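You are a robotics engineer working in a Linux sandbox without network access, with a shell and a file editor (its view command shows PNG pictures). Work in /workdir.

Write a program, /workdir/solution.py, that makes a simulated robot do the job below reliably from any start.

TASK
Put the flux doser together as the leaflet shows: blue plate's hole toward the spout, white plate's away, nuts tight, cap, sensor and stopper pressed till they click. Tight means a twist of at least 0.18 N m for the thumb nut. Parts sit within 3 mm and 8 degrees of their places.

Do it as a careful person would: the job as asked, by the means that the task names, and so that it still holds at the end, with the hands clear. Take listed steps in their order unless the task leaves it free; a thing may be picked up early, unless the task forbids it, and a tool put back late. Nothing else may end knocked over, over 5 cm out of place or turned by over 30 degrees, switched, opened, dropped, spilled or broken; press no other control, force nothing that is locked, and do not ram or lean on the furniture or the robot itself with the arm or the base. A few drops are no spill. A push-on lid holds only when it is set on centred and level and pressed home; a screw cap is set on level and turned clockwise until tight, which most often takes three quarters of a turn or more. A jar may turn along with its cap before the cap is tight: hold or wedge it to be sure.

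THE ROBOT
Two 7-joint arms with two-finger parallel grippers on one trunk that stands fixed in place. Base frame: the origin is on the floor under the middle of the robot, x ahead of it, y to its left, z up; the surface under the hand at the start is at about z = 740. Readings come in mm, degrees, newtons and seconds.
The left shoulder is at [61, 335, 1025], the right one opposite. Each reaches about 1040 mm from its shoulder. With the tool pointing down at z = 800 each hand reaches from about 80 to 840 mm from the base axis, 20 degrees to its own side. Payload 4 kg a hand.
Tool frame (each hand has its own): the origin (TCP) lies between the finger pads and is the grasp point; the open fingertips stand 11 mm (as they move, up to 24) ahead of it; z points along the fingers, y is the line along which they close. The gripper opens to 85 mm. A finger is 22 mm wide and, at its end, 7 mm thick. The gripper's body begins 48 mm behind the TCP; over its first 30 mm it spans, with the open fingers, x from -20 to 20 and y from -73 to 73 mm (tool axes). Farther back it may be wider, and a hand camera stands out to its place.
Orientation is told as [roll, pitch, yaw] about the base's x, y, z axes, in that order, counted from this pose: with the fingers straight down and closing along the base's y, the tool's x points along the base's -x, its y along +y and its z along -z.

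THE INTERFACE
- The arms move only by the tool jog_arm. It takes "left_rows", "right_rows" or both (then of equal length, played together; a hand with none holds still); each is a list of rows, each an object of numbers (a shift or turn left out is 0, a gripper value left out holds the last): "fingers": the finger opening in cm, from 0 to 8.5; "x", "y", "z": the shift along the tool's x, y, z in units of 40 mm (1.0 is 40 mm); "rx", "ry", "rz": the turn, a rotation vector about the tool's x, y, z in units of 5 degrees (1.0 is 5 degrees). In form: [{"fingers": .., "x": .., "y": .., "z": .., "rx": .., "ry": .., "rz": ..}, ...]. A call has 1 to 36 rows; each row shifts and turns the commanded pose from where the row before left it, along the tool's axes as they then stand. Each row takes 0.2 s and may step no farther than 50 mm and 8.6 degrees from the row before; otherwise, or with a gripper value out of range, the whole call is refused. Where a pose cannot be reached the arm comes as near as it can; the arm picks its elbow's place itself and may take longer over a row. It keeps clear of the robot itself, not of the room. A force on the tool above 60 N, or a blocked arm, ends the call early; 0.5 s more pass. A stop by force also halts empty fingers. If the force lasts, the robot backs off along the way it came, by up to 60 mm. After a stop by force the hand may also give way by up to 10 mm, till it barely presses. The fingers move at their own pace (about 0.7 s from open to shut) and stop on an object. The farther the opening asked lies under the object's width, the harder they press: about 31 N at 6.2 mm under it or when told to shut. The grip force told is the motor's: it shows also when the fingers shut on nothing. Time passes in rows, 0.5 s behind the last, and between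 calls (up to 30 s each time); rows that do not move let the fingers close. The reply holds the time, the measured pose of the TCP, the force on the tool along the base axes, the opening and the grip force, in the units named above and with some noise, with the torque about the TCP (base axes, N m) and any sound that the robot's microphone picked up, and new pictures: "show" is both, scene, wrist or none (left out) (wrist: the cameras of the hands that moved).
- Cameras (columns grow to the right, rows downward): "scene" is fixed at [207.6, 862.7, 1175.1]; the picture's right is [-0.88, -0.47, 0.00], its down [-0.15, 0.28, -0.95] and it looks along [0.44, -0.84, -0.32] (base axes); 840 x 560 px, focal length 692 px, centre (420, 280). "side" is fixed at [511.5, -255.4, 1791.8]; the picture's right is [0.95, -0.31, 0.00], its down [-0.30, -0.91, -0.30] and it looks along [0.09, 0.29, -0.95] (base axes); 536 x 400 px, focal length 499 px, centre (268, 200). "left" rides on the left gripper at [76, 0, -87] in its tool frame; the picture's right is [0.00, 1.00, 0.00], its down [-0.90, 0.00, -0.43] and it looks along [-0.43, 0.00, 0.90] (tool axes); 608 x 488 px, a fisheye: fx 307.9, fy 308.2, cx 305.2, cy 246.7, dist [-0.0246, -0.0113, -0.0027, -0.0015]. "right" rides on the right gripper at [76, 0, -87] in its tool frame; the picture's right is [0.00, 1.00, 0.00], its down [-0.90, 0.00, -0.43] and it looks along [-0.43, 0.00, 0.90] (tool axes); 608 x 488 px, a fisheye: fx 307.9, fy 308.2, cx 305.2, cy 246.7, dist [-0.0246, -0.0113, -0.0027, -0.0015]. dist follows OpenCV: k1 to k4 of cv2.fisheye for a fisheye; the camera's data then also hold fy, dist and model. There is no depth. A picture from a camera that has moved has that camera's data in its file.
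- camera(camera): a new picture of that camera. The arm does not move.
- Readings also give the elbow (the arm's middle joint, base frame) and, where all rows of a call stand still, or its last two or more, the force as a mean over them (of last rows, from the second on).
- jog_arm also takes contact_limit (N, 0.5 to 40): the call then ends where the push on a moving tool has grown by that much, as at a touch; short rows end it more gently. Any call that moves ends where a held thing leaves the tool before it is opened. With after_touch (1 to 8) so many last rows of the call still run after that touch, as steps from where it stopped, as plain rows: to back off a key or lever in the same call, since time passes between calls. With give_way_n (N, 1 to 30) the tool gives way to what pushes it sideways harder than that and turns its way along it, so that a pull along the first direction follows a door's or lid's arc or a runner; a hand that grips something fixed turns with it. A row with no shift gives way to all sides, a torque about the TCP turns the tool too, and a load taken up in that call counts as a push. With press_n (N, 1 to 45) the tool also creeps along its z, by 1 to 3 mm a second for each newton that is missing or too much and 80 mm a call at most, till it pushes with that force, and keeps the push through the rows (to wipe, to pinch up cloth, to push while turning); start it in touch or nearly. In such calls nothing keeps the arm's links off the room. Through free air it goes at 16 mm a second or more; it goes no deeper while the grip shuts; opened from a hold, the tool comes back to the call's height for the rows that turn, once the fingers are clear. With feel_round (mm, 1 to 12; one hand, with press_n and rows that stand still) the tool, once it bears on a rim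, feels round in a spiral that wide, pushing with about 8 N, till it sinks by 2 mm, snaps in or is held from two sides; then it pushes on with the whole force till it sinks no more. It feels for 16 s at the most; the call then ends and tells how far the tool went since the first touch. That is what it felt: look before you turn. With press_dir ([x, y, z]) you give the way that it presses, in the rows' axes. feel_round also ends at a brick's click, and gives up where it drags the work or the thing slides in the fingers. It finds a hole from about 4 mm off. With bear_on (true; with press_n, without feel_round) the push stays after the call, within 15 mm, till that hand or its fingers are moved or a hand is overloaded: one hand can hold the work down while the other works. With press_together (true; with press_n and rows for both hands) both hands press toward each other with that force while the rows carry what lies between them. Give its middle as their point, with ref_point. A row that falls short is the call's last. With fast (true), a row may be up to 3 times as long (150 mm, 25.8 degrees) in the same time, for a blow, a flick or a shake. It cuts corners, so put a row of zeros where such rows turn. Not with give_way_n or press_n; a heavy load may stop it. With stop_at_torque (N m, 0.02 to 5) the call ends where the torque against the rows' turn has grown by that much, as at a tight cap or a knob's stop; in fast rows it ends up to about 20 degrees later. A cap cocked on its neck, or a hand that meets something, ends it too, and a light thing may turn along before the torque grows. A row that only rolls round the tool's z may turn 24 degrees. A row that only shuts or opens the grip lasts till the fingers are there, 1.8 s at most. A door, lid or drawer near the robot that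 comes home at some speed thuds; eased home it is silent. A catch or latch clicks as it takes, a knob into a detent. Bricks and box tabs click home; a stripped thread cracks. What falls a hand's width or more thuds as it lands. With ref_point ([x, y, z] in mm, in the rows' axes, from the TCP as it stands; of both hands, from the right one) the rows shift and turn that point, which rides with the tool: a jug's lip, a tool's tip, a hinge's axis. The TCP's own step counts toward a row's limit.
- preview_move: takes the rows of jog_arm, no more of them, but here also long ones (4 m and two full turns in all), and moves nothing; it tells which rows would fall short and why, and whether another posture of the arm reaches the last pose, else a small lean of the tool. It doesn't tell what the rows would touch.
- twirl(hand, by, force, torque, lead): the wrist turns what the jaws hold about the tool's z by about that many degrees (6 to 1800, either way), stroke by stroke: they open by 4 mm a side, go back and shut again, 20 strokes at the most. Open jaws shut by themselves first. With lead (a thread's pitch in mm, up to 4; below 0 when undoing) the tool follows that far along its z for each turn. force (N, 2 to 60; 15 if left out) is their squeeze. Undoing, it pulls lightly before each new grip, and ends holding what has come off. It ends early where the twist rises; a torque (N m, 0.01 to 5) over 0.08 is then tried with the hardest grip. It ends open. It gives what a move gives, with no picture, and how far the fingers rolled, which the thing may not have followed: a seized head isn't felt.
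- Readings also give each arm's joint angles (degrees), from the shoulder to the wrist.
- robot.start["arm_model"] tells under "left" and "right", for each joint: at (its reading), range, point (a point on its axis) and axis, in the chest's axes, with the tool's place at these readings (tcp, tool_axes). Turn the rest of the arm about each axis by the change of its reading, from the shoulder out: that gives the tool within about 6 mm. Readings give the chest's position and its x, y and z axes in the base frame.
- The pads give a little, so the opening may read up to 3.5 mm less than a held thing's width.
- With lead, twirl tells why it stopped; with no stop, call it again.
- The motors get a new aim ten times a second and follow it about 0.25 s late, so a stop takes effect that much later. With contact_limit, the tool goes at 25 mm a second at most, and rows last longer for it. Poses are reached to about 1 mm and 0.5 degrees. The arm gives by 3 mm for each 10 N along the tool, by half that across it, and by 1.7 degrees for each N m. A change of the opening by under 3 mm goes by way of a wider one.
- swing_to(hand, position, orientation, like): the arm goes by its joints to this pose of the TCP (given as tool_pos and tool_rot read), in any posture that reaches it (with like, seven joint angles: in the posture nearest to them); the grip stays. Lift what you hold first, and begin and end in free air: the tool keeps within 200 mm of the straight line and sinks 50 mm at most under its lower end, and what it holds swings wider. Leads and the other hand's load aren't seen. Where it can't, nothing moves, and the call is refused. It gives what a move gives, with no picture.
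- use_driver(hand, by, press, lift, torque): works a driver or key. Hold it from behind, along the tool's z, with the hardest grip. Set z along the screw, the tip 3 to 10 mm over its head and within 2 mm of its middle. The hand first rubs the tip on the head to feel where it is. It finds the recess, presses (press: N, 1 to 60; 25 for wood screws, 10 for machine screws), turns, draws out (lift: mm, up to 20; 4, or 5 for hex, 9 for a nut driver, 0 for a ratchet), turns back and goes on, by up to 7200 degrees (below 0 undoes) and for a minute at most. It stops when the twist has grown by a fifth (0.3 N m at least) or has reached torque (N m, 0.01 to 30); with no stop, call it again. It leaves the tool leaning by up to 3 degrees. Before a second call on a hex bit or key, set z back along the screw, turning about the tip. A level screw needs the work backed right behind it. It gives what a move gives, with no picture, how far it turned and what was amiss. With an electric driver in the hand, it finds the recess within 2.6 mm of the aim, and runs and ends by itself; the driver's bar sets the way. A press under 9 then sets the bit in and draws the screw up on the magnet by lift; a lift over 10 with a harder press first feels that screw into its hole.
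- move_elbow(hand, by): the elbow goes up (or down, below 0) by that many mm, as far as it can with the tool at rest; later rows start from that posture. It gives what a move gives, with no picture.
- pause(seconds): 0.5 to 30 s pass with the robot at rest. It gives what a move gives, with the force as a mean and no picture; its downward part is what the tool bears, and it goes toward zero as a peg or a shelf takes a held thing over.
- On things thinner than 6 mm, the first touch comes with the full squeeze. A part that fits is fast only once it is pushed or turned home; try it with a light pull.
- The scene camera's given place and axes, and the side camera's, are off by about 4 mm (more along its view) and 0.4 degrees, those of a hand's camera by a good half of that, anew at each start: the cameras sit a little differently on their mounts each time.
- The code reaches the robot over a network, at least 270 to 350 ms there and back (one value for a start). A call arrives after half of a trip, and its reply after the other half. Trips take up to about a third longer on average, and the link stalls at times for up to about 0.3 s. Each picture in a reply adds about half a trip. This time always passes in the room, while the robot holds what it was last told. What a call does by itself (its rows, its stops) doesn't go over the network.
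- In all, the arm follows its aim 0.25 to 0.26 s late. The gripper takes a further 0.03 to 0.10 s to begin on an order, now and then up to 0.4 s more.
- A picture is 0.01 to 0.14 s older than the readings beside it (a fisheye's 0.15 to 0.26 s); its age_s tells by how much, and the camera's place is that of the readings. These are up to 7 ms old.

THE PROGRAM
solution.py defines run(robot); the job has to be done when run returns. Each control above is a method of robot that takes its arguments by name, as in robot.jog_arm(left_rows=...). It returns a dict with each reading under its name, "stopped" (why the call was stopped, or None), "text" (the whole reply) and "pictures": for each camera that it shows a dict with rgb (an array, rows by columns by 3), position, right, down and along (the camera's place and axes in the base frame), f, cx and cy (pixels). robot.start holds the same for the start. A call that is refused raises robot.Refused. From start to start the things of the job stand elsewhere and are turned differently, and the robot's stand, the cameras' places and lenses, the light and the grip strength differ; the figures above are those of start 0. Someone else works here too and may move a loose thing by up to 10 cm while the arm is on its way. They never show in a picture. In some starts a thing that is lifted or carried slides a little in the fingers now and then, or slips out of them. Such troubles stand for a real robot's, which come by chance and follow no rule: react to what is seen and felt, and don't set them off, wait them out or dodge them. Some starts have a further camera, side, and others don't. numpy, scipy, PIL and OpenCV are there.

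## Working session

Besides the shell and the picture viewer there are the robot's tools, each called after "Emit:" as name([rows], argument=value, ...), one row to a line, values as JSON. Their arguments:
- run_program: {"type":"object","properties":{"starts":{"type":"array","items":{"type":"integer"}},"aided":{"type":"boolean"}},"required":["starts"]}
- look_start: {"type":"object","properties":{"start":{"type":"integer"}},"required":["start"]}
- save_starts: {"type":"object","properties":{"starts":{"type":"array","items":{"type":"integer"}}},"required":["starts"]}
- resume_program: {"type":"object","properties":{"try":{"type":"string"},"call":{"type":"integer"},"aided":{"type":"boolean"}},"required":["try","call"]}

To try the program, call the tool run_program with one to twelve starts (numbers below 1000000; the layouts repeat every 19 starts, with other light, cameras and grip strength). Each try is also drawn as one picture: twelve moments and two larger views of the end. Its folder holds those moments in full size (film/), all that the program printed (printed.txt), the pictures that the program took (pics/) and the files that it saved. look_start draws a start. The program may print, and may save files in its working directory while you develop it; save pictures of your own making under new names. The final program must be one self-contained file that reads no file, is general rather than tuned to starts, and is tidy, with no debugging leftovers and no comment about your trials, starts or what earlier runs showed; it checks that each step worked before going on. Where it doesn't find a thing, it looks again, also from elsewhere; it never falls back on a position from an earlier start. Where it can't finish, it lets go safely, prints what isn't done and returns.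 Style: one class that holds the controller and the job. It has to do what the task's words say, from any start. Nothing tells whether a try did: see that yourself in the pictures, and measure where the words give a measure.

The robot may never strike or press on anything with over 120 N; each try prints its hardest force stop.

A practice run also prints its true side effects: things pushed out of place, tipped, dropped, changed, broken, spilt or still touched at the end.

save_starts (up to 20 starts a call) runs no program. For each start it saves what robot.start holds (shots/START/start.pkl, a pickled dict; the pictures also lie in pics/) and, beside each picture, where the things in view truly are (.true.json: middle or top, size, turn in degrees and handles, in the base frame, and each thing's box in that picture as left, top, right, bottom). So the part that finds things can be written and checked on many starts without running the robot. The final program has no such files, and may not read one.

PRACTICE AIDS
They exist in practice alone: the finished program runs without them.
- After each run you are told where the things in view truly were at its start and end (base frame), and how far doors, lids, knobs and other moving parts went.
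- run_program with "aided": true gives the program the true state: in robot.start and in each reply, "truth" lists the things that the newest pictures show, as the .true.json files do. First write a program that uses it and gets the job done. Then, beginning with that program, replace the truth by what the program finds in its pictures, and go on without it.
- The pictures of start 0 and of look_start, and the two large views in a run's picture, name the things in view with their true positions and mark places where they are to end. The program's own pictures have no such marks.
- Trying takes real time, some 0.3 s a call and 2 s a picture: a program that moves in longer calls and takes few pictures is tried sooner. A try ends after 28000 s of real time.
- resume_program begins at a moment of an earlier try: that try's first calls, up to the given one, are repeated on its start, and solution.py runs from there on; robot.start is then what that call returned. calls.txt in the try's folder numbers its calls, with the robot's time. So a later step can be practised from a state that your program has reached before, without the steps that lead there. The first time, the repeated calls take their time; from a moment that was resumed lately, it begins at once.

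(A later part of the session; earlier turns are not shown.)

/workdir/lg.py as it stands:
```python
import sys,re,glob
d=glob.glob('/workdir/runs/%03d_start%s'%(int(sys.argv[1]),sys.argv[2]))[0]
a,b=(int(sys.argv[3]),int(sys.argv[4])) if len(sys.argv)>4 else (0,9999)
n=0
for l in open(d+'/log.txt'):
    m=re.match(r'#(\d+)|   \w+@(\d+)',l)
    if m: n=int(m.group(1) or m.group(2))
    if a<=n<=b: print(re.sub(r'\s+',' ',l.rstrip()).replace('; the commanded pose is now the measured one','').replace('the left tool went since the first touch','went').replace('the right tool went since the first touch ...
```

```bash
cd /workdir && cp solution_019.py solution.py; python3 lg.py 20 131 > /tmp/l131; n=$(grep -n "CHECKPOINT first nut" /tmp/l131 | cut -d: -f1); grep -n "####" /tmp/l131; tail -n +$n /tmp/l131 | grep -v "^#[0-9]* [0-9]* jog . rows=[0-9]* [-0-9. /]* w8[0-9.]*$" | head -90 | cut -c1-200
```

```text
74:######## heap housing on second nut
122:######## lay stirrer
187:######## crowd stopper
CHECKPOINT first nut True 195 cpu 5
== pick second nut 0.1 right [ 0. 0. 28.7 0. 0. 0. ] at [ 452.27 -209.56 740. ] tilt 0
#196 594 jog r rows=5 546.8 -70.8 1048.4 / -0.2 0.4 87.3 w36.0 q 58 50 83 59 -51 103 -89
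#197 607 swi r 379.9 -399.5 1079.6 / 0.0 0.2 -45.2 w36.0
#198 612 jog r rows=21 452.1 -211.1 832.7 / 0.0 -0.1 -164.8 w44.0
 close@199 [ 3.5 -4.11] 0.0 score 0.27 TRUE second nut off [-0.8 -4.3 2.6] tilt 47
!! Trouble: the second nut is not where it was.
#200 615 jog r rows=4 452.1 -210.4 859.3 / 0.0 -0.1 -164.8 w54.0
 drive@202 True [-0.64 -0.19] 0.28 shares [0.66] 0.66 off [-0.4 0.7
 detect@206 second nut 0 0.52 [ 453.68 -218.24] TRUE second nut off [1.3 0.2 2.6] tilt 47
== pick second nut 0.1 right [ 0. 0. 28.7 0. 0. 0. ] at [ 453.68 -218.24 740. ] tilt 0
#207 637 jog r rows=17 453.6 -218.7 835.9 / -0.1 0.1 -164.8 w44.6
 close@208 [4.62 0.98] 0.0 score 0.36 TRUE second nut off [-3.3 -0.7 2.6] tilt 47
 close@208 [-5.12 -0.96] 0.0 score 0.31 TRUE second nut off [1.8 0.2 3.6] tilt 47
#209 642 jog r rows=8 imit=5 457.6 -216.7 768.2 / -0.1 0.1 -164.9 w44.6
#210 643 jog r rows=1 457.5 -216.8 768.2 / -0.1 0.0 -164.9 w25.8
#211 647 jog r rows=14 576.8 13.0 960.7 / 0.2 -0.1 -139.5 w25.8
 held@212 moved [0.46 0.05 0.01] [ 0. -0. 0.] shares 0.17 0.29 TRUE second nut off [-2.7 -2.6 3.1] tilt 47 own tilt 0.3
 drive@212 True [ 0. -0.02] -0.31 shares [0.67] 0.67 off [-0.4 0.7
 home [ 576.93 13.81 931.2 -0.1 0. -139.95]
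#213 650 jog r rows=8 imit=7 577.6 13.8 943.7 / 0.1 -0.3 -140.0 F -3.0 -1.7 1.3 T -0.01 0.06 0.0 w25.8 TOUCH 7
#214 654 jog r rows=3 ss_n=10 ound=3 575.4 12.9 936.0 / 0.1 0.8 -139.9 w25.8 went: [-2.5, -0.7, -7.6] | stopped in row 3 (right hand): it sank and bears again, or is held from two sides
#215 655 jog r rows=4 578.0 14.9 936.9 / 0.0 0.0 -139.9 w36.3
#216 659 jog r rows=7 578.0 15.0 937.4 / 0.1 -0.1 1.5 w36.3
#217 665 jog r rows=14 rque=0.22 577.4 14.8 936.2 / 0.0 -0.1 79.1 w23.5 heard: thud
#218 670 jog r rows=12 577.8 14.8 935.8 / 0.1 0.0 -22.4 w36.2
#219 675 jog r rows=13 rque=0.22 578.2 14.3 935.9 / 0.0 -0.1 78.8 w23.6
#220 680 jog r rows=12 578.3 14.0 937.3 / 0.1 -0.1 -22.4 w36.2
#221 686 jog r rows=13 rque=0.22 577.8 14.3 934.9 / 0.1 0.0 79.1 w23.6
#222 691 jog r rows=12 578.0 14.6 935.2 / 0.1 0.1 -22.3 w36.4
#223 696 jog r rows=13 rque=0.22 578.4 14.2 933.6 / 0.0 0.0 78.8 w23.5
#224 701 jog r rows=12 578.1 14.5 933.1 / 0.0 -0.1 -22.3 w36.2
#225 706 jog r rows=13 rque=0.22 577.6 13.7 933.2 / -0.1 0.1 79.0 w23.6
#226 712 jog r rows=12 577.1 13.8 932.6 / -0.1 -0.2 -22.6 w36.3
#227 717 jog r rows=13 rque=0.22 577.3 14.9 932.5 / 0.0 0.1 78.9 w23.6
#228 722 jog r rows=12 576.8 14.7 932.8 / 0.0 0.0 -22.2 w36.5
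#229 728 jog r rows=13 rque=0.22 577.6 15.4 932.3 / 0.0 -0.1 79.1 w23.9
#230 733 jog r rows=12 577.8 13.7 931.2 / -0.1 -0.1 -22.3 w36.4
#231 736 jog r rows=7 rque=0.22 578.8 15.2 932.8 / -0.2 -0.2 -140.4 w23.6
#232 738 jog r rows=4 579.0 15.7 956.7 / -0.1 -0.2 -140.1 w33.5
 drive@233 True [-0.31 0.36] 0.05 shares [0.69] 0.69 off [-0. 0.4
 seated@233 0.14 col 0.01 TRUE second nut off [-30.4 -84.9 0.6] tilt 0
!! Trouble: the second nut does not show on its seat.
#234 740 jog r rows=4 578.1 15.7 980.9 / -0.1 -0.2 -140.1 w43.9
 drive@236 True [ 0.34 -0.13] 0.04 shares [0.73] 0.73 off [-0.4 0.5
 detect@248 second nut 0 0.21 [606.81 -97.43] TRUE second nut off [-59.8 27.4 163.6] tilt 0
 detect@248 second nut 47 0.26 [ 601.26 -110.94] TRUE second nut off [-50.5 36.1 160.4] tilt 0
 detect@248 second nut 90 0.32 [ 591.71 -101.95] TRUE second nut off [-52.7 34.4 159.1] tilt 0
 detect@248 second nut 180 0.20 [ 537.42 -112.12] TRUE second nut off [ 9.6 42.1 164.6] tilt 0
 stray@248 second nut 0.25 [137. 46. 15.] tilt 43 TRUE second nut off [ -7.5 98.6 150.5] tilt 0
 detect@248 second nut 0 0.29 [ 716.1 -202.51] TRUE second nut off [-169.1 132.5 163.6] tilt 0
 detect@248 second nut 47 0.23 [ 554.63 -149.08] TRUE second nut off [ -3.6 74.5 160.4] tilt 0
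 detect@248 second nut 90 0.34 [ 591.3 -103.21] TRUE second nut off [-52.3 35.8 159.1] tilt 0
 detect@248 second nut 180 0.19 [ 537.3 -112.1] TRUE second nut off [ 9.7 42.1 164.6] tilt 0
 stray@248 second nut 0.25 [130. 33. 10.] tilt 55 TRUE second nut off [ -5.7 97.3 157. ] tilt 0
 stray@248 second nut 0.34 [45. 67. 26.] tilt 95 TRUE second nut off [-55.7 19.4 146.9] tilt 0
#250 818 swi r 379.6 -399.8 1080.4 / -0.1 0.0 -45.1 w85.3
#264 844 swi l 379.8 399.5 1080.3 / 0.2 -0.2 44.8 w84.9
 detect@276 second nut 0 0.41 [377.86 203.82] TRUE second nut off [2.1 3.2 4.6] tilt 90
 detect@276 second nut 47 0.41 [382.12 211.33] TRUE second nut off [0.7 1.1 1.4] tilt 90
 detect@276 second nut 90 0.31 [485.77 598.09] TRUE second nut off [-114.2 -391.1 0.1] tilt 90
 detect@276 second nut 180 0.38 [379.71 206.09] TRUE second nut off [0.3 0.9 5.6] tilt 90
 stray@276 second nut 0.37 [-159. -250. 3.] tilt 25 TRUE second nut off [1.1 2.4 2.5] tilt 90
== pick second nut 0.1 right [ 0. 0. 28.7 0. 0. 0. ] at [377.86 203.82 740. ] tilt 0
#277 878 jog r rows=17 376.7 203.2 834.0 / 0.1 -0.1 -119.9 w44.1
 close@278 [ 0.24 -0.54] -0.0 score 0.43 TRUE second nut off [1.9 3.7 4.6] tilt 90
 close@278 [-0.56 -2.24] -0.0 score 0.35 TRUE second nut off [2.5 6. 5.6] tilt 90
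#279 882 jog r rows=8 imit=5 378.4 205.4 768.7 / 0.0 -0.1 -119.9 w44.1
#280 884 jog r rows=1 378.7 205.2 768.9 / 0.0 0.0 -119.9 w25.9
#281 887 jog r rows=13 582.1 17.7 959.1 / -0.1 -0.1 -139.8 w25.9
 held@282 moved [-0.45 0.18 -0.08] [ 0. -0. -0.] shares 0.38 0.42 TRUE second nut off [2.7 3. 5.3] tilt 90 own tilt 0.1
 drive@282 True [-0.43 -0.02] -0.16 shares [0.66] 0.66 off [0. 0.5 1.
 home [ 579.16 16.4 931.82 0. 0. -140.02]
#283 890 jog r rows=8 imit=7 578.7 15.8 945.9 / -0.1 -0.1 -140.2 F -0.6 -1.1 2.2 T 0.02 0.0 -0.03 w25.9 TOUCH 7
#284 908 jog r rows=3 ss_n=10 ound=3 570.7 29.2 940.9 / 0.7 0.1 -140.5 F 0.2 -3.8 8.7 T -0.24 -0.11 -0.05 w25.1 went: [-8.3, 13.5, -4.9]
#285 909 jog r rows=3 imit=7 570.7 29.4 940.9 / 0.7 0.3 -140.4 w25.1 TOUCH 3
#286 918 jog r rows=3 ss_n=10 ound=3 568.6 36.7 934.3 / 1.8 0.1 -140.3 w25.1 went: [-1.9, 7.5, -6.3] | stopped in row 3 (right hand): it sank and bears again, or is held from two sides
#287 919 jog r rows=4 578.3 14.6 936.3 / 0.0 -0.1 -140.5 w36.1 heard: thud
#288 922 jog r rows=7 577.6 13.7 936.9 / 0.1 -0.1 0.9 w36.1
#289 928 jog r rows=14 rque=0.22 576.9 15.6 936.7 / -0.1 -0.2 78.4 w22.8
#290 933 jog r rows=12 577.5 15.2 936.9 / 0.3 0.0 -22.9 w36.0
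#291 939 jog r rows=13 rque=0.22 576.5 14.1 935.9 / 0.0 -0.1 78.5 w22.8
#292 944 jog r rows=12 578.1 14.8 936.0 / 0.1 0.0 -22.6 w36.2
#293 949 jog r rows=13 rque=0.22 576.8 15.4 934.7 / 0.0 0.0 78.5 w22.7
#294 954 jog r rows=12 576.8 14.3 934.7 / -0.2 0.1 -22.7 w36.0
#295 960 jog r rows=13 rque=0.22 577.9 15.1 933.3 / 0.0 -0.1 78.4 w22.6
#296 966 jog r rows=12 577.9 14.8 934.2 / 0.1 0.0 -22.8 w36.0
#297 971 jog r rows=13 rque=0.22 577.9 14.6 932.9 / -0.1 -0.1 78.3 w23.0
#298 976 jog r rows=12 577.0 13.9 934.8 / 0.1 -0.2 -22.9 w36.1
#299 981 jog r rows=13 rque=0.22 576.9 14.9 932.9 / 0.1 0.0 78.3 w22.7
```

```bash
cd /workdir && python3 lg.py 20 134 > /tmp/l134; n=$(grep -n "CHECKPOINT housing" /tmp/l134 | cut -d: -f1); tail -n +$n /tmp/l134 | grep -v "^#[0-9]* [0-9]* jog . rows=[0-9]* [-0-9. /]* w8[0-9.]*$" | cut -c1-220 > /tmp/x; wc -l /tmp/x; head -64 /tmp/x; echo ...; tail -62 /tmp/x | head -36
```

```text
214 /tmp/x
CHECKPOINT housing True 87 cpu 1
######## heap white plate on cap
== pick white plate 1.8 left [ 0. 0. 22. 0. 0. 0.] at [701.8 110.19 740. ] tilt 0
#88 271 jog r rows=14 378.3 -402.3 1078.6 / 0.0 0.2 -45.0 w64.7
#89 279 jog l rows=34 701.8 110.3 847.0 / -0.2 0.1 -93.9 w72.2
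#90 280 jog l rows=2 imit=8 701.8 109.9 827.4 / -0.2 0.1 -94.0 w72.2
 close@91 [-0.13 0.16] 0.0 score 0.87 TRUE white plate off [-0.7 -0.4 0. ] tilt 0
#92 285 jog l rows=8 imit=5 701.4 111.8 761.2 / -0.1 0.0 -94.0 w72.2
#93 287 jog l rows=1 701.9 111.9 761.6 / 0.0 0.1 -94.0 w54.1
#94 289 jog l rows=9 660.7 221.8 840.4 / 0.0 0.1 -94.0 w54.1
#95 292 jog l rows=5 662.3 221.9 891.1 / 0.1 0.1 -94.0 w64.6
!! Trouble: test: heaped the white plate.
#96 294 jog l rows=4 661.7 221.8 915.9 / 0.1 0.1 -94.0 w74.6
#97 301 jog l rows=34 378.9 400.5 1077.6 / -0.3 -0.1 45.2 w74.6
 drive@99 True [0.01 0.24] 0.28 shares [0.61] 0.61 off [-1. -0.7
 detect@104 white plate 0 0.61 [653.37 214.48] TRUE white plate off [-1.4 -0.5 8. ] tilt 19
== pick white plate 12.6 left [ 0. 0. 22. 0. 0. 0.] at [653.37 214.48 740. ] tilt 0
#105 325 jog l rows=7 653.8 214.5 827.1 / 0.0 0.2 -90.2 w72.5
 close@106 [ 0.23 -1.37] -0.2 score 0.51 TRUE white plate off [-1.6 0.9 8. ] tilt 19
#107 329 jog l rows=8 imit=5 654.0 213.4 761.5 / -0.1 0.1 -90.7 w72.5
#108 331 jog l rows=1 654.2 213.2 761.9 / 0.0 0.2 -90.7 w54.3
#109 339 jog l rows=33 491.5 -132.8 955.2 / -0.1 0.1 59.8 w54.3
 held@110 moved [-0.19 0.05 0.06] [-0. -0. -0.05] shares 0.31 0.34 TRUE white plate off [ 0.4 -1.5 9.8] tilt 21 own tilt 0.1
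 drive@110 True [ 0.42 -0.35] -0.24 shares [0.74] 0.74 off [-1.5 -0.3
 home [ 492.35 -132.94 845.96 -0. 0.2 59.32]
#111 343 jog l rows=24 imit=7 492.7 -132.8 923.3 / -0.3 0.2 59.1 w53.5 TOUCH 10
#112 351 jog l rows=3 ss_n=10 ound=3 492.4 -132.8 923.1 / -1.5 0.4 59.1 w53.5 went: [-0.3, 0.0, -0.3] | stopped in row 3 (left hand): it sank and bears again, or is held from two sides
#113 353 jog l rows=17 imit=7 492.4 -132.8 923.0 / -1.4 0.4 59.1 w53.5 TOUCH 3
#114 363 jog l rows=3 ss_n=10 ound=3 494.1 -134.6 923.3 / -0.7 0.4 59.7 F -5.7 5.1 1.2 T -0.06 -0.09 -0.03 w53.5 went: [1.6, -1.6, 0.1] | stopped in row 3 (left hand): it sank and bears again, or is h
!! Trouble: the white plate does not go in.
#115 366 jog l rows=3 imit=10 496.9 -136.2 966.2 / -0.9 0.5 59.8 w53.5
#116 373 jog l rows=31 653.3 213.9 832.4 / 0.1 0.1 -90.6 w53.5
#117 376 jog l rows=5 imit=8 655.1 212.4 791.6 / 0.1 0.1 -90.6 w53.5
 held@118 moved [-0.04 0.13 -0.12] [ 0. -0. 0.06] shares 0.26 0.36 TRUE white plate off [-1.3 0.9 9.2] tilt 21 own tilt 0.1
#119 380 jog l rows=10 imit=3 653.9 213.5 761.9 / 0.1 0.1 -90.7 w53.5 TOUCH 10
#120 382 jog l rows=6 653.5 213.4 827.1 / 0.1 0.1 -90.6 w63.0
#121 390 jog l rows=34 381.5 401.0 1081.2 / 0.3 -0.2 44.7 w63.0
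 drive@123 True [-0.27 -0.17] -0.11 shares [0.6] 0.6 off [-1.2 -0.2
 detect@128 white plate 0 0.55 [654.56 214.47] TRUE white plate off [-1.6 -0.5 9. ] tilt 21
== pick white plate 10.2 left [ 0. 0. 22. 0. 0. 0.] at [654.56 214.47 740. ] tilt 0
#129 413 jog l rows=7 654.9 214.1 881.8 / -0.1 0.0 -90.9 w72.1
#130 416 jog l rows=6 imit=8 653.7 214.4 826.8 / -0.2 0.0 -90.8 w72.1
 close@131 [-0.27 -1. ] 0.1 score 0.42 TRUE white plate off [-1.3 0.5 9. ] tilt 21
#132 421 jog l rows=7 imit=5 654.1 214.4 762.2 / -0.1 0.0 -90.3 w72.1
#133 423 jog l rows=1 654.3 214.3 762.8 / 0.0 0.0 -90.3 w53.9
#134 431 jog l rows=34 491.2 -134.7 955.1 / 0.0 -0.1 59.6 w53.9
 held@135 moved [-0.11 0.22 0.06] [-0. 0. 0.41] shares 0.32 0.36 TRUE white plate off [ 0.5 -1.2 8.8] tilt 21 own tilt 0.1
 drive@135 True [0.13 0.05] -0.05 shares [0.77] 0.77 off [-1.3 -0.2
 home [ 492.03 -133.71 846.86 0. 0. 59.93]
#136 435 jog l rows=23 imit=7 492.7 -133.4 924.5 / -0.3 -0.1 59.8 w53.9 TOUCH 9
#137 442 jog l rows=3 ss_n=10 ound=3 492.5 -133.3 924.2 / -1.5 0.0 59.8 F 3.6 -2.4 -1.0 T -0.06 -0.1 0.0 w53.9 went: [-0.3, 0.1, -0.3] | stopped in row 3 (left hand): it sank and bears again, or is he
#138 443 jog l rows=17 imit=7 492.5 -133.3 924.1 / -1.4 0.0 59.8 F 2.0 -2.9 0.0 T -0.02 -0.1 0.01 w53.9 TOUCH 3
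#139 453 jog l rows=3 ss_n=10 ound=3 493.8 -135.0 924.4 / -0.4 0.0 60.4 F -4.8 4.1 1.6 T -0.02 -0.07 -0.09 w53.9 went: [1.3, -1.6, 0.1] | stopped in row 3 (left hand): it sank and bears again, or is h
!! Trouble: the white plate does not go in.
#140 455 jog l rows=3 imit=10 496.5 -136.7 965.6 / -0.7 0.1 60.6 w53.9
#141 462 jog l rows=31 655.0 214.3 832.9 / -0.1 0.0 -90.2 w53.9
#142 465 jog l rows=5 imit=8 654.4 214.7 793.2 / -0.1 0.0 -89.7 w53.9
 held@143 moved [0.14 0.19 0.02] [-0. -0. 1.35] shares 0.29 0.36 TRUE white plate off [-1.8 1.1 9.7] tilt 21 own tilt 0.1
#144 469 jog l rows=10 imit=3 654.3 213.4 763.0 / 0.0 0.0 -88.4 w53.9 TOUCH 10
#145 471 jog l rows=6 653.4 214.2 829.0 / 0.0 -0.1 -88.4 w64.6
#146 479 jog l rows=35 378.8 398.6 1078.7 / -0.2 -0.2 44.9 w64.6
 drive@148 True [-0.17 0.31] 0.18 shares [0.59] 0.59 off [-1.1 -0.5
 detect@153 white plate 0 0.56 [654.88 214.15] TRUE white plate off [-1.9 -0.2 9. ] tilt 20
== pick white plate 9.6 left [ 0. 0. 22. 0. 0. 0.] at [654.88 214.15 740. ] tilt 0
...
== pick white plate 8.4 right [ 4. -6.93 32.31 0. 0. 120. ] at [224.03 246.72 771.92] tilt 66 to [380. 240. 740.] tilt 0
#330 1142 jog r rows=18 228.8 208.1 865.1 / 58.5 -9.6 -84.4 w64.5 q 92 56 -12 84 69 80 -40 right hand out of reach, approached as far as the arm can: row 16 (row 16: the arm would meet the robot's bod
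 FELL SHORT [194.17 254.74 866.65 66.12 -4.98 -87.91]
!! Trouble: the right hand was held up on its way.
#331 1144 jog r rows=4 229.1 208.3 878.6 / 58.5 -9.6 -84.4 w74.6 q 91 55 -14 84 70 81 -39 right hand out of reach, approached as far as the arm can: row 3 (row 3: the arm would meet the other arm; sho
 FELL SHORT [228.8 208.1 890.1 58.5 -9.6 -84.4]
#332 1145 jog r rows=6 229.0 208.4 878.1 / 58.5 -9.6 -84.4 w74.6 q 91 55 -14 84 70 81 -39 right hand out of reach, approached as far as the arm can: row 1 (row 1: the arm would meet the other arm; sho
 FELL SHORT [ 229.1 208.3 1050. 58.5 -9.6 -84.4]
#333 1155 swi r 379.8 -400.2 1080.1 / -0.1 0.1 -45.3 w74.6
 drive@335 True [-0.23 0.08] 0.21 shares [0.62] 0.62 off [-0.7 -0.6
== pick white plate 8.4 right [ 4. -6.93 32.31 0. 0. 120. ] at [224.03 246.72 771.92] tilt 66 to [380. 240. 740.] tilt 0
#336 1166 jog r rows=18 229.4 210.2 869.5 / 58.5 -6.2 -86.1 w64.3 q 92 55 -13 84 69 80 -43 right hand out of reach, approached as far as the arm can: row 16 (row 16: the arm would meet the robot's bod
 FELL SHORT [194.17 254.74 866.65 66.12 -4.98 -87.91]
!! Trouble: the right hand was held up on its way.
#337 1168 jog r rows=4 229.3 210.4 876.8 / 58.4 -6.2 -86.0 w74.2 q 92 54 -13 84 69 80 -43 right hand out of reach, approached as far as the arm can: row 3 (row 3: the arm would meet the other arm; sho
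 FELL SHORT [229.4 210.2 894.5 58.5 -6.2 -86.1]
#338 1169 jog r rows=6 229.3 210.3 876.5 / 58.4 -6.2 -86.1 w74.2 q 92 54 -13 84 69 80 -43 right hand out of reach, approached as far as the arm can: row 1 (row 1: the arm would meet the other arm; sho
 FELL SHORT [ 229.3 210.4 1050. 58.4 -6.2 -86. ]
#339 1180 swi r 379.9 -399.8 1079.6 / -0.1 0.3 -45.0 w74.2
 drive@341 True [ 0.39 -0.25] -0.31 shares [0.58] 0.58 off [-1. -0.4
== pick white plate 8.4 right [ 4. -6.93 32.31 0. 0. 120. ] at [224.03 246.72 771.92] tilt 66 to [380. 240. 740.] tilt 0
#342 1191 jog r rows=18 230.4 210.0 867.1 / 58.5 -3.7 -87.9 w64.5 q 92 55 -12 84 69 79 -46 right hand out of reach, approached as far as the arm can: row 16 (row 16: the arm would meet the robot's bod
 FELL SHORT [194.17 254.74 866.65 66.12 -4.98 -87.91]
!! Trouble: the right hand was held up on its way.
#343 1193 jog r rows=4 230.3 210.1 867.2 / 58.5 -3.6 -87.8 w74.5 q 92 55 -12 84 69 79 -46 right hand out of reach, approached as far as the arm can: row 2 (row 2: the arm would meet the other arm; sho
 FELL SHORT [230.4 210. 892.1 58.5 -3.7 -87.9]
#344 1194 jog r rows=7 230.3 210.1 867.1 / 58.5 -3.6 -87.8 w74.5 q 92 55 -12 84 69 79 -46 right hand out of reach, approached as far as the arm can: row 1 (row 1: the arm would meet the other arm; sho
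 FELL SHORT [ 230.3 210.1 1050. 58.5 -3.6 -87.8]
#345 1205 swi r 380.1 -399.9 1080.1 / -0.2 -0.1 -44.9 w74.5
 drive@347 True [-0.26 0.14] 0.18 shares [0.59] 0.59 off [-0.8 -0.5
== pick white plate 8.4 right [ 4. -6.93 32.31 0. 0. 120. ] at [224.03 246.72 771.92] tilt 66 to [380. 240. 740.] tilt 0
#348 1217 jog r rows=18 226.5 209.5 869.6 / 58.3 -9.5 -84.1 w64.7 q 90 56 -18 84 72 83 -41 right hand out of reach, approached as far as the arm can: row 16 (row 16: the arm would meet the robot's bod
 FELL SHORT [194.17 254.74 866.65 66.12 -4.98 -87.91]
!! Trouble: the right hand was held up on its way.
#349 1218 jog r rows=4 227.0 209.4 871.8 / 58.3 -9.5 -84.1 w75.1 q 89 56 -18 84 72 83 -41 right hand out of reach, approached as far as the arm can: row 2 (row 2: the arm would meet the other arm; sho
 FELL SHORT [226.5 209.5 894.6 58.3 -9.5 -84.1]
```

```bash
cd /workdir && ls && wc -l src/*.py
```

```text
all.txt
base.py
build.py
bundle.py
dev.py
ed.py
explore.py
lg.py
lint.py
o.png
o1.txt
o2.txt
off.py
pics
runs
shots
solution.py
solution_019.py
src
src_013
src_014
src_015
src_016
src_017
src_018
src_020
start0
state_44.pkl
t1.py
t10.py
t11.py
t12.py
t13.py
t14.py
t15.py
t16.py
t17.py
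t18.py
t19.py
t2.py
t20.py
t21.py
t22.py
t23.py
t24.py
t25.py
t26.py
t27.py
t28.py
t29.py
t3.py
t30.py
t31.py
t32.py
t33.py
t34.py
t35.py
t36.py
t37.py
t38.py
t39.py
t4.py
t40.py
t41.py
t42.py
t43.py
t44.py
t45.py
t46.py
t47.py
t48.py
t49.py
t5.py
t50.py
t51.py
t52.py
t53.py
t54.py
t55.py
t56.py
t57.py
t6.py
t7.py
t8.py
t9.py
t_dims.py
tools.py
x1.py
x2.py
x3.py
x4.py
x5.py
x6.py
  252 src/a_head.py
   45 src/b_class.py
  166 src/c_vision.py
  306 src/d_find.py
  178 src/e_move.py
  199 src/f_plan.py
  413 src/g_job.py
    4 src/z_run.py
 1563 total
```

```bash
cd /workdir && cat src/a_head.py src/b_class.py
```

```text
"""Assembles the flux doser from its loose parts, in the order of the leaflet."""
import re
from collections import namedtuple
from functools import partial
from itertools import product

import cv2
import numpy as np
from scipy import fft
from scipy.spatial import cKDTree
from scipy.spatial.transform import Rotation

# Lengths are in mm, angles in degrees, poses are 4 x 4 matrices.
# A solid is (form, x, y, half size in x, half size in y, bottom, top) in its part's frame, whose
# origin lies in the middle of the part's underside. A flat solid is a seam or the mouth of a hole.
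# A hold is (x, y, yaw, width, height of the fingertips) in the same frame. A part's entry is the
# height over its seat at which it first meets the drive.
Part = namedtuple('Part', 'solids symmetry colour holds seat entry fastening')
# A dropped part may come to rest at some tilts. It is then gripped by its waist, which has a width
# between two heights; the fingers have to stay above the floor's height.
Tumble = namedtuple('Tumble', 'tilts width low high floor')
# A grip is the tool's pose in the part's frame. The part is taken from a pose either to a seat (in
# the drive's frame) or to a place on the table; with no width it is dragged there.
Grasp = namedtuple('Grasp', 'cost hand grip width pose seat place')
Held = namedtuple('Held', 'name hand pose width seat place')
View = namedtuple('View', 'hand image lens camera tool opening')


def box(size_x, size_y, low, high, x=0.0, y=0.0):
    return 'box', x, y, size_x / 2, size_y / 2, low, high


def rod(diameter, low, high, x=0.0, y=0.0, form='rod'):
    return form, x, y, diameter / 2, diameter / 2, low, high


def hole(diameter, level, x=0.0, y=0.0):
    return rod(diameter, level, level, x, y)


def seam(diameter, level):
    return rod(diameter, level, level, form='seam')


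def plate(thickness):
    return [box(112.1, 54.1, 0, thickness), hole(6.8, thickness, -STUD), hole(6.8, thickness, STUD)]


def crosswise(*offsets):
    return [(x, 0, yaw, 54, 2) for x in offsets for yaw in (0, 180)]


TABLE = 740.0
STUD = 45.0
LEDGE = 10.2
RING = 46
SIDES = {'left': 1, 'right': -1}
SHOULDER = (61, 335, 1025)
UPPER_ARM, FOREARM, WRIST = 420.8, 314.3, 309.5
REACH = 728
HOME = (380, 400, 1080)
HOME_JOINTS = [-25, 12, -15, 95, 5, 72, 145]
SURVEY = ((430, 340, 985, 0), (620, 370, 985, 0), (770, 380, 1030, 20),
          (770, 130, 1030, 20), (620, 110, 985, 0), (430, 100, 985, 0))
ROW_KEYS = ('x', 'y', 'z', 'rx', 'ry', 'rz')
LEANS = (0, 8, 16, 24, 32, -8, -16)
CAMERA = [box(42, 46, -116, -73, 86), box(70, 16, -126, -100, 55), box(90, 50, -170, -126, 45)]
SPOUT = box(13, 24, 0, 52, 0, -42)
TIGHT = 0.26
THREAD_PITCH = 1.0
FREE_THREAD = 5.4
NUTS = ('first nut', 'second nut')
DOWN = np.diag([-1.0, 1, -1, 1])
MOUNT_SPREAD = (2.5, 2.5, 2.5, 0.3, 0.3, 0.3)
SURE, FAIR, LIKELY = 0.55, 0.46, 0.36
CELL = 2.0
TABLE_GRID = np.arange(180, 1020, CELL), np.arange(-600, 640, CELL)
LEVELS = (10, 15, 30, 57)
# Hue and its tolerance, the ranges of saturation and of brightness relative to the table's, and the
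# share of a part's surface that has to show the colour.
COLOURS = {
    'grey': (0, 180, (0, 0.16), (0.5, 9), 0.4),
    'clear': (0, 180, (0, 0.16), (0.65, 1.3), 0.95),
    'black': (0, 180, (0, 0.3), (0, 0.7), 0.4),
    'white': (0, 180, (0, 0.2), (1.2, 9), 0.4),
    'blue': (221, 20, (0.3, 1), (0.4, 9), 0.4),
    'green': (148, 20, (0.3, 1), (0.4, 9), 0.4),
    'brown': (32, 8, (0.25, 0.75), (0.45, 1.7), 0.4),
    'red': (2, 9, (0.45, 1), (0.5, 9), 0.4),
    'orange': (20, 9, (0.42, 1), (0.5, 9), 0.35),
    'yellow': (50, 10, (0.55, 1), (0.8, 9), 0.4),
}
PLAIN = ('grey', 'clear')
NUT = Part([rod(16, 0, 7.2), rod(25.9, 7.2, 14.8), hole(6.3, 15.8), hole(6.3, 0)], 0, 'black', [(0, 0, 0, 26, 5)],
           (STUD, 0, 163), 14, 'screw')
# The drive, then its parts in the leaflet's order. Sizes are those of the chamfered edges as a camera
# sees them. Seats are in the drive's frame, whose -y points to the spout. Where it matters which way
# round a part is, its last solid is the hole that tells.
PARTS = {
    'drive': Part([box(158.3, 108.3, 0, LEDGE), *[hole(5.7, LEDGE, x, y) for x in (-68.4, 68.4) for y in (-20, 20)],
                   box(111.2, 59.3, LEDGE, 60.4), rod(5.8, 60.4, 174, -STUD), rod(5.8, 60.4, 174, STUD),
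                   box(8, 8, 60.4, 106), rod(5, 106, 119), hole(9.5, 60.4, 0, -14.5)],
                  360, 'grey', [], (0, 0, 0), 0, None),
    'blue plate': Part(plate(9.4) + [hole(11.9, 9.4), hole(9.3, 9.4, 0, -14.5)],
                       360, 'blue', crosswise(-15, 15), (0, 0, 62), 115, 'rest'),
    'wheel': Part([rod(39.6, 0, 11.4), box(8.4, 8.4, 11.4, 11.4)]
                  + [hole(6.4, 11.4, x, y) for x, y in ((14.5, 0), (0, 14.5), (-14.5, 0), (0, -14.5))],
                  90, 'brown', [(0, 0, yaw, 40, 2) for yaw in range(0, 90, 15)], (0, 0, 72), 50, 'rest'),
    'housing': Part(plate(11.5) + [hole(41.8, 11.5)], 180, 'black',
                    crosswise(-15, 15) + [(37, 0, yaw, 38, 2) for yaw in (90, 270)], (0, 0, 72), 105, 'rest'),
    'white plate': Part(plate(9.4) + [hole(11.9, 9.4), seam(40.7, 15), seam(45.1, 15), hole(9.3, 9.4, 0, 14.5)],
                        360, 'white',
                        crosswise(0, -15, 15) + [(0, 0, yaw, RING, 11) for yaw in (60, 90, 120, 240, 270, 300)],
                        (0, 0, 84), 93, 'rest'),
    'stirrer': Part([rod(18.7, 0.3, 15.5), box(8.4, 8.4, 15.5, 15.5), box(8.4, 8.4, 0.3, 0.3),
                     box(37.7, 2.8, 1.2, 12.6), box(2.8, 37.7, 1.2, 12.6)],
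                    90, 'grey', [(0, 0, 45, 25, 2)], (0, 0, 94), 28, 'slide'),
    'cap': Part([rod(15.6, 0, 12.6), rod(11.7, 12.6, 15), hole(5.5, 0), seam(15.6, 10.3)], 0, 'red',
                [(0, 0, 0, 16, 3)], (0, 0, 110.5), 12, 'click'),
    'barrel': Part([rod(51.7, 0, 54.1, form='glass'), hole(45.9, 54.1)], 0, 'clear', [(0, 0, 0, 52, 26)],
                   (0, 0, 94), 32, 'rest'),
    'holder': Part(plate(12.9) + [box(31.9, 40, 0, 12.9, 0, 37.9), hole(18.7, 12.9), hole(12.5, 12.9, 0, 42)],
                   360, 'green', crosswise(-31, 31) + [(0, 44, yaw, 32, 2) for yaw in (90, 270)],
                   (0, 0, 149), 28, 'rest'),
    'first nut': NUT,
    'second nut': NUT._replace(seat=(-STUD, 0, 163)),
    'stopper': Part([rod(17.6, 0, 10), rod(25.7, 10, 13), rod(15.5, 13, 28.5), seam(16, 14)], 0, 'yellow',
                    [(0, 0, 0, 16, 15.5)], (0, 0, 153), 10, 'click'),
    'sensor': Part([rod(12.2, 1, 16.8), rod(17.8, 16.8, 47.6), rod(14.1, 47.6, 56.6), seam(14.6, 48.3)], 0, 'orange',
                   [(0, 0, 0, 18, 24)], (0, 42, 151), 14, 'click'),
}
TUMBLES = {
    'wheel': Tumble((90,), 40, 0, 12, -99),
    'stirrer': Tumble((90, 180), 28, 0, 12, -99),
    'cap': Tumble((90, 180), 16, 0, 12.5, -99),
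    'barrel': Tumble((90,), 52, 10, 45, -99),
    **dict.fromkeys(NUTS, Tumble((47, 90, 180), 26, 7, 15, -99)),
    'stopper': Tumble((108,), 26, 9, 13, -99),
    'sensor': Tumble((90,), 18, 22, 45, 19),
}


def pose_of(position=(0, 0, 0), turn=(0, 0, 0)):
    """The pose with this position and this rotation vector."""
    pose = np.eye(4)
    pose[:3, :3] = Rotation.from_rotvec(turn, degrees=True).as_matrix()
    pose[:3, 3] = position
    return pose


def spin(yaw):
    return pose_of(turn=(0, 0, yaw))


def carry(pose, points):
    return np.asarray(points) @ pose[:3, :3].T + pose[:3, 3]


def inverse(pose):
    return np.linalg.inv(pose)


def turn_of(pose):
    return Rotation.from_matrix(pose[:3, :3]).as_rotvec(degrees=True)


def heading(vector):
    return np.degrees(np.arctan2(vector[1], vector[0]))


def wrap(angle, period=360):
    return (angle + period / 2) % period - period / 2


def length(vector):
    return np.linalg.norm(vector, axis=-1)


def raised(pose, height):
    return pose_of((0, 0, height)) @ pose


def height_of(name):
    return max(solid[6] for solid in PARTS[name].solids)


def tilt_of(pose):
    return np.degrees(np.arccos(np.clip(pose[2, 2], -1, 1)))


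def is_lying(pose):
    return abs(pose[2, 2]) < 0.9


def is_standing(pose):
    return tilt_of(pose) < 5 and pose[2, 3] < TABLE + 4


def resting_tilts(name):
    return 0, *(TUMBLES[name].tilts if name in TUMBLES else ())


def next_tilt(tilt):
    """How a tumbled part is to rest next; one that is upside down is first laid on its side."""
    return 90 if tilt > 135 else 0


def turned(name, pose, turn):
    """A part's pose after a turn about its middle."""
    middle = carry(pose, (0, 0, height_of(name) / 2))
    return pose_of(middle, turn) @ pose_of(-middle) @ pose


def around(radius, count=6):
    """Level shifts of this length to all sides."""
    return [pose_of(carry(spin(360 * i / count), (radius, 0, 0))) for i in range(count)]


def grid_around(place, span=190):
    return [np.arange(middle - span, middle + span, CELL) for middle in place[:2, 3]]


def plane(xs, ys, z):
    """The points of a level grid."""
    return np.stack(np.broadcast_arrays(xs[:, None], ys[None], z), -1)


def blurred(image, radius):
    return cv2.GaussianBlur(image.astype(np.float32), (0, 0), radius)


def peaks_of(merit, least, count):
    """The cells of a map's highest peaks."""
    peaks = np.argwhere((merit == cv2.dilate(merit, np.ones((9, 9)))) & (merit > least))
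    return sorted(peaks, key=lambda peak: -merit[tuple(peak)])[:count]


def row_between(before, after):
    """The row that moves the tool from one pose to another."""
    change = inverse(before) @ after
    return dict(zip(ROW_KEYS, [*change[:3, 3] / 40, *turn_of(change) / 5]))


def best_of(results):
    """Of several (pose, score), the one with the highest score."""
    return max(results, key=lambda result: result[1], default=(None, 0))


def blend(start, end, share):
    """The pose that lies this share of the way from one pose to another."""
    change = inverse(start) @ end
    return start @ pose_of(share * change[:3, 3], share * turn_of(change))

class Assembler:
    """The robot's controller and the assembly job."""

    def __init__(self, robot):
        self.robot = robot
        self.tool, self.opening, self.joints, self.force = {}, {}, {}, {}
        self.goal, self.doubt, self.fell_short = {}, {}, set()
        self.mount = {hand: np.eye(4) for hand in SIDES}
        self.grey = {}
        self.drive = None
        self.loose = {}
        self.trail = []
        self.decoys = []
        self.misgrips = []
        self.built = []
        self.clutter = np.zeros((0, 3))
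        self.leaflet = np.zeros((0, 3))
        self.active = 'left'
        self.held = None
        self.troubles = 0
        self.handled = False
        self.heard = ''
        self.read(robot.start)
        for hand in SIDES:
            self.reset_goal(hand)

    @staticmethod
    def fingertip(opening):
        """How far the fingertips stand ahead of the TCP."""
        return float(np.interp(opening, (0, 16, 26, 40, 54, 70, 85), (24.2, 24.2, 23.7, 22.3, 20, 16, 10.9)))

    def gripper(self, opening):
        """The gripper as solids in the tool's frame."""
        tip, inner = self.fingertip(opening), opening / 2
        solids = [box(42, 84, -100, -46), rod(78, -190, -96), rod(90, -340, -190), box(26, 34, -117, -78, -40)]
        link = np.linspace((56 + inner / 6, -62 - inner * 0.6), (inner + 26, tip - 50), 4)[:3]
        for side in (-1, 1):
            solids += [box(24, 9, tip - 20, tip + 1, 0, side * (inner + 4)),
                       box(24, 17, tip - 40, tip - 14, 0, side * (inner + 8)),
                       box(42, 36, tip - 62, tip - 38, 0, side * (inner + 14)),
                       box(42, inner + 22, -82, tip - 58, 0, side * (inner / 2 + 21)),
                       *[box(26, 22, z - 9, z + 9, 0, side * y) for y, z in link]]
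        return solids
```

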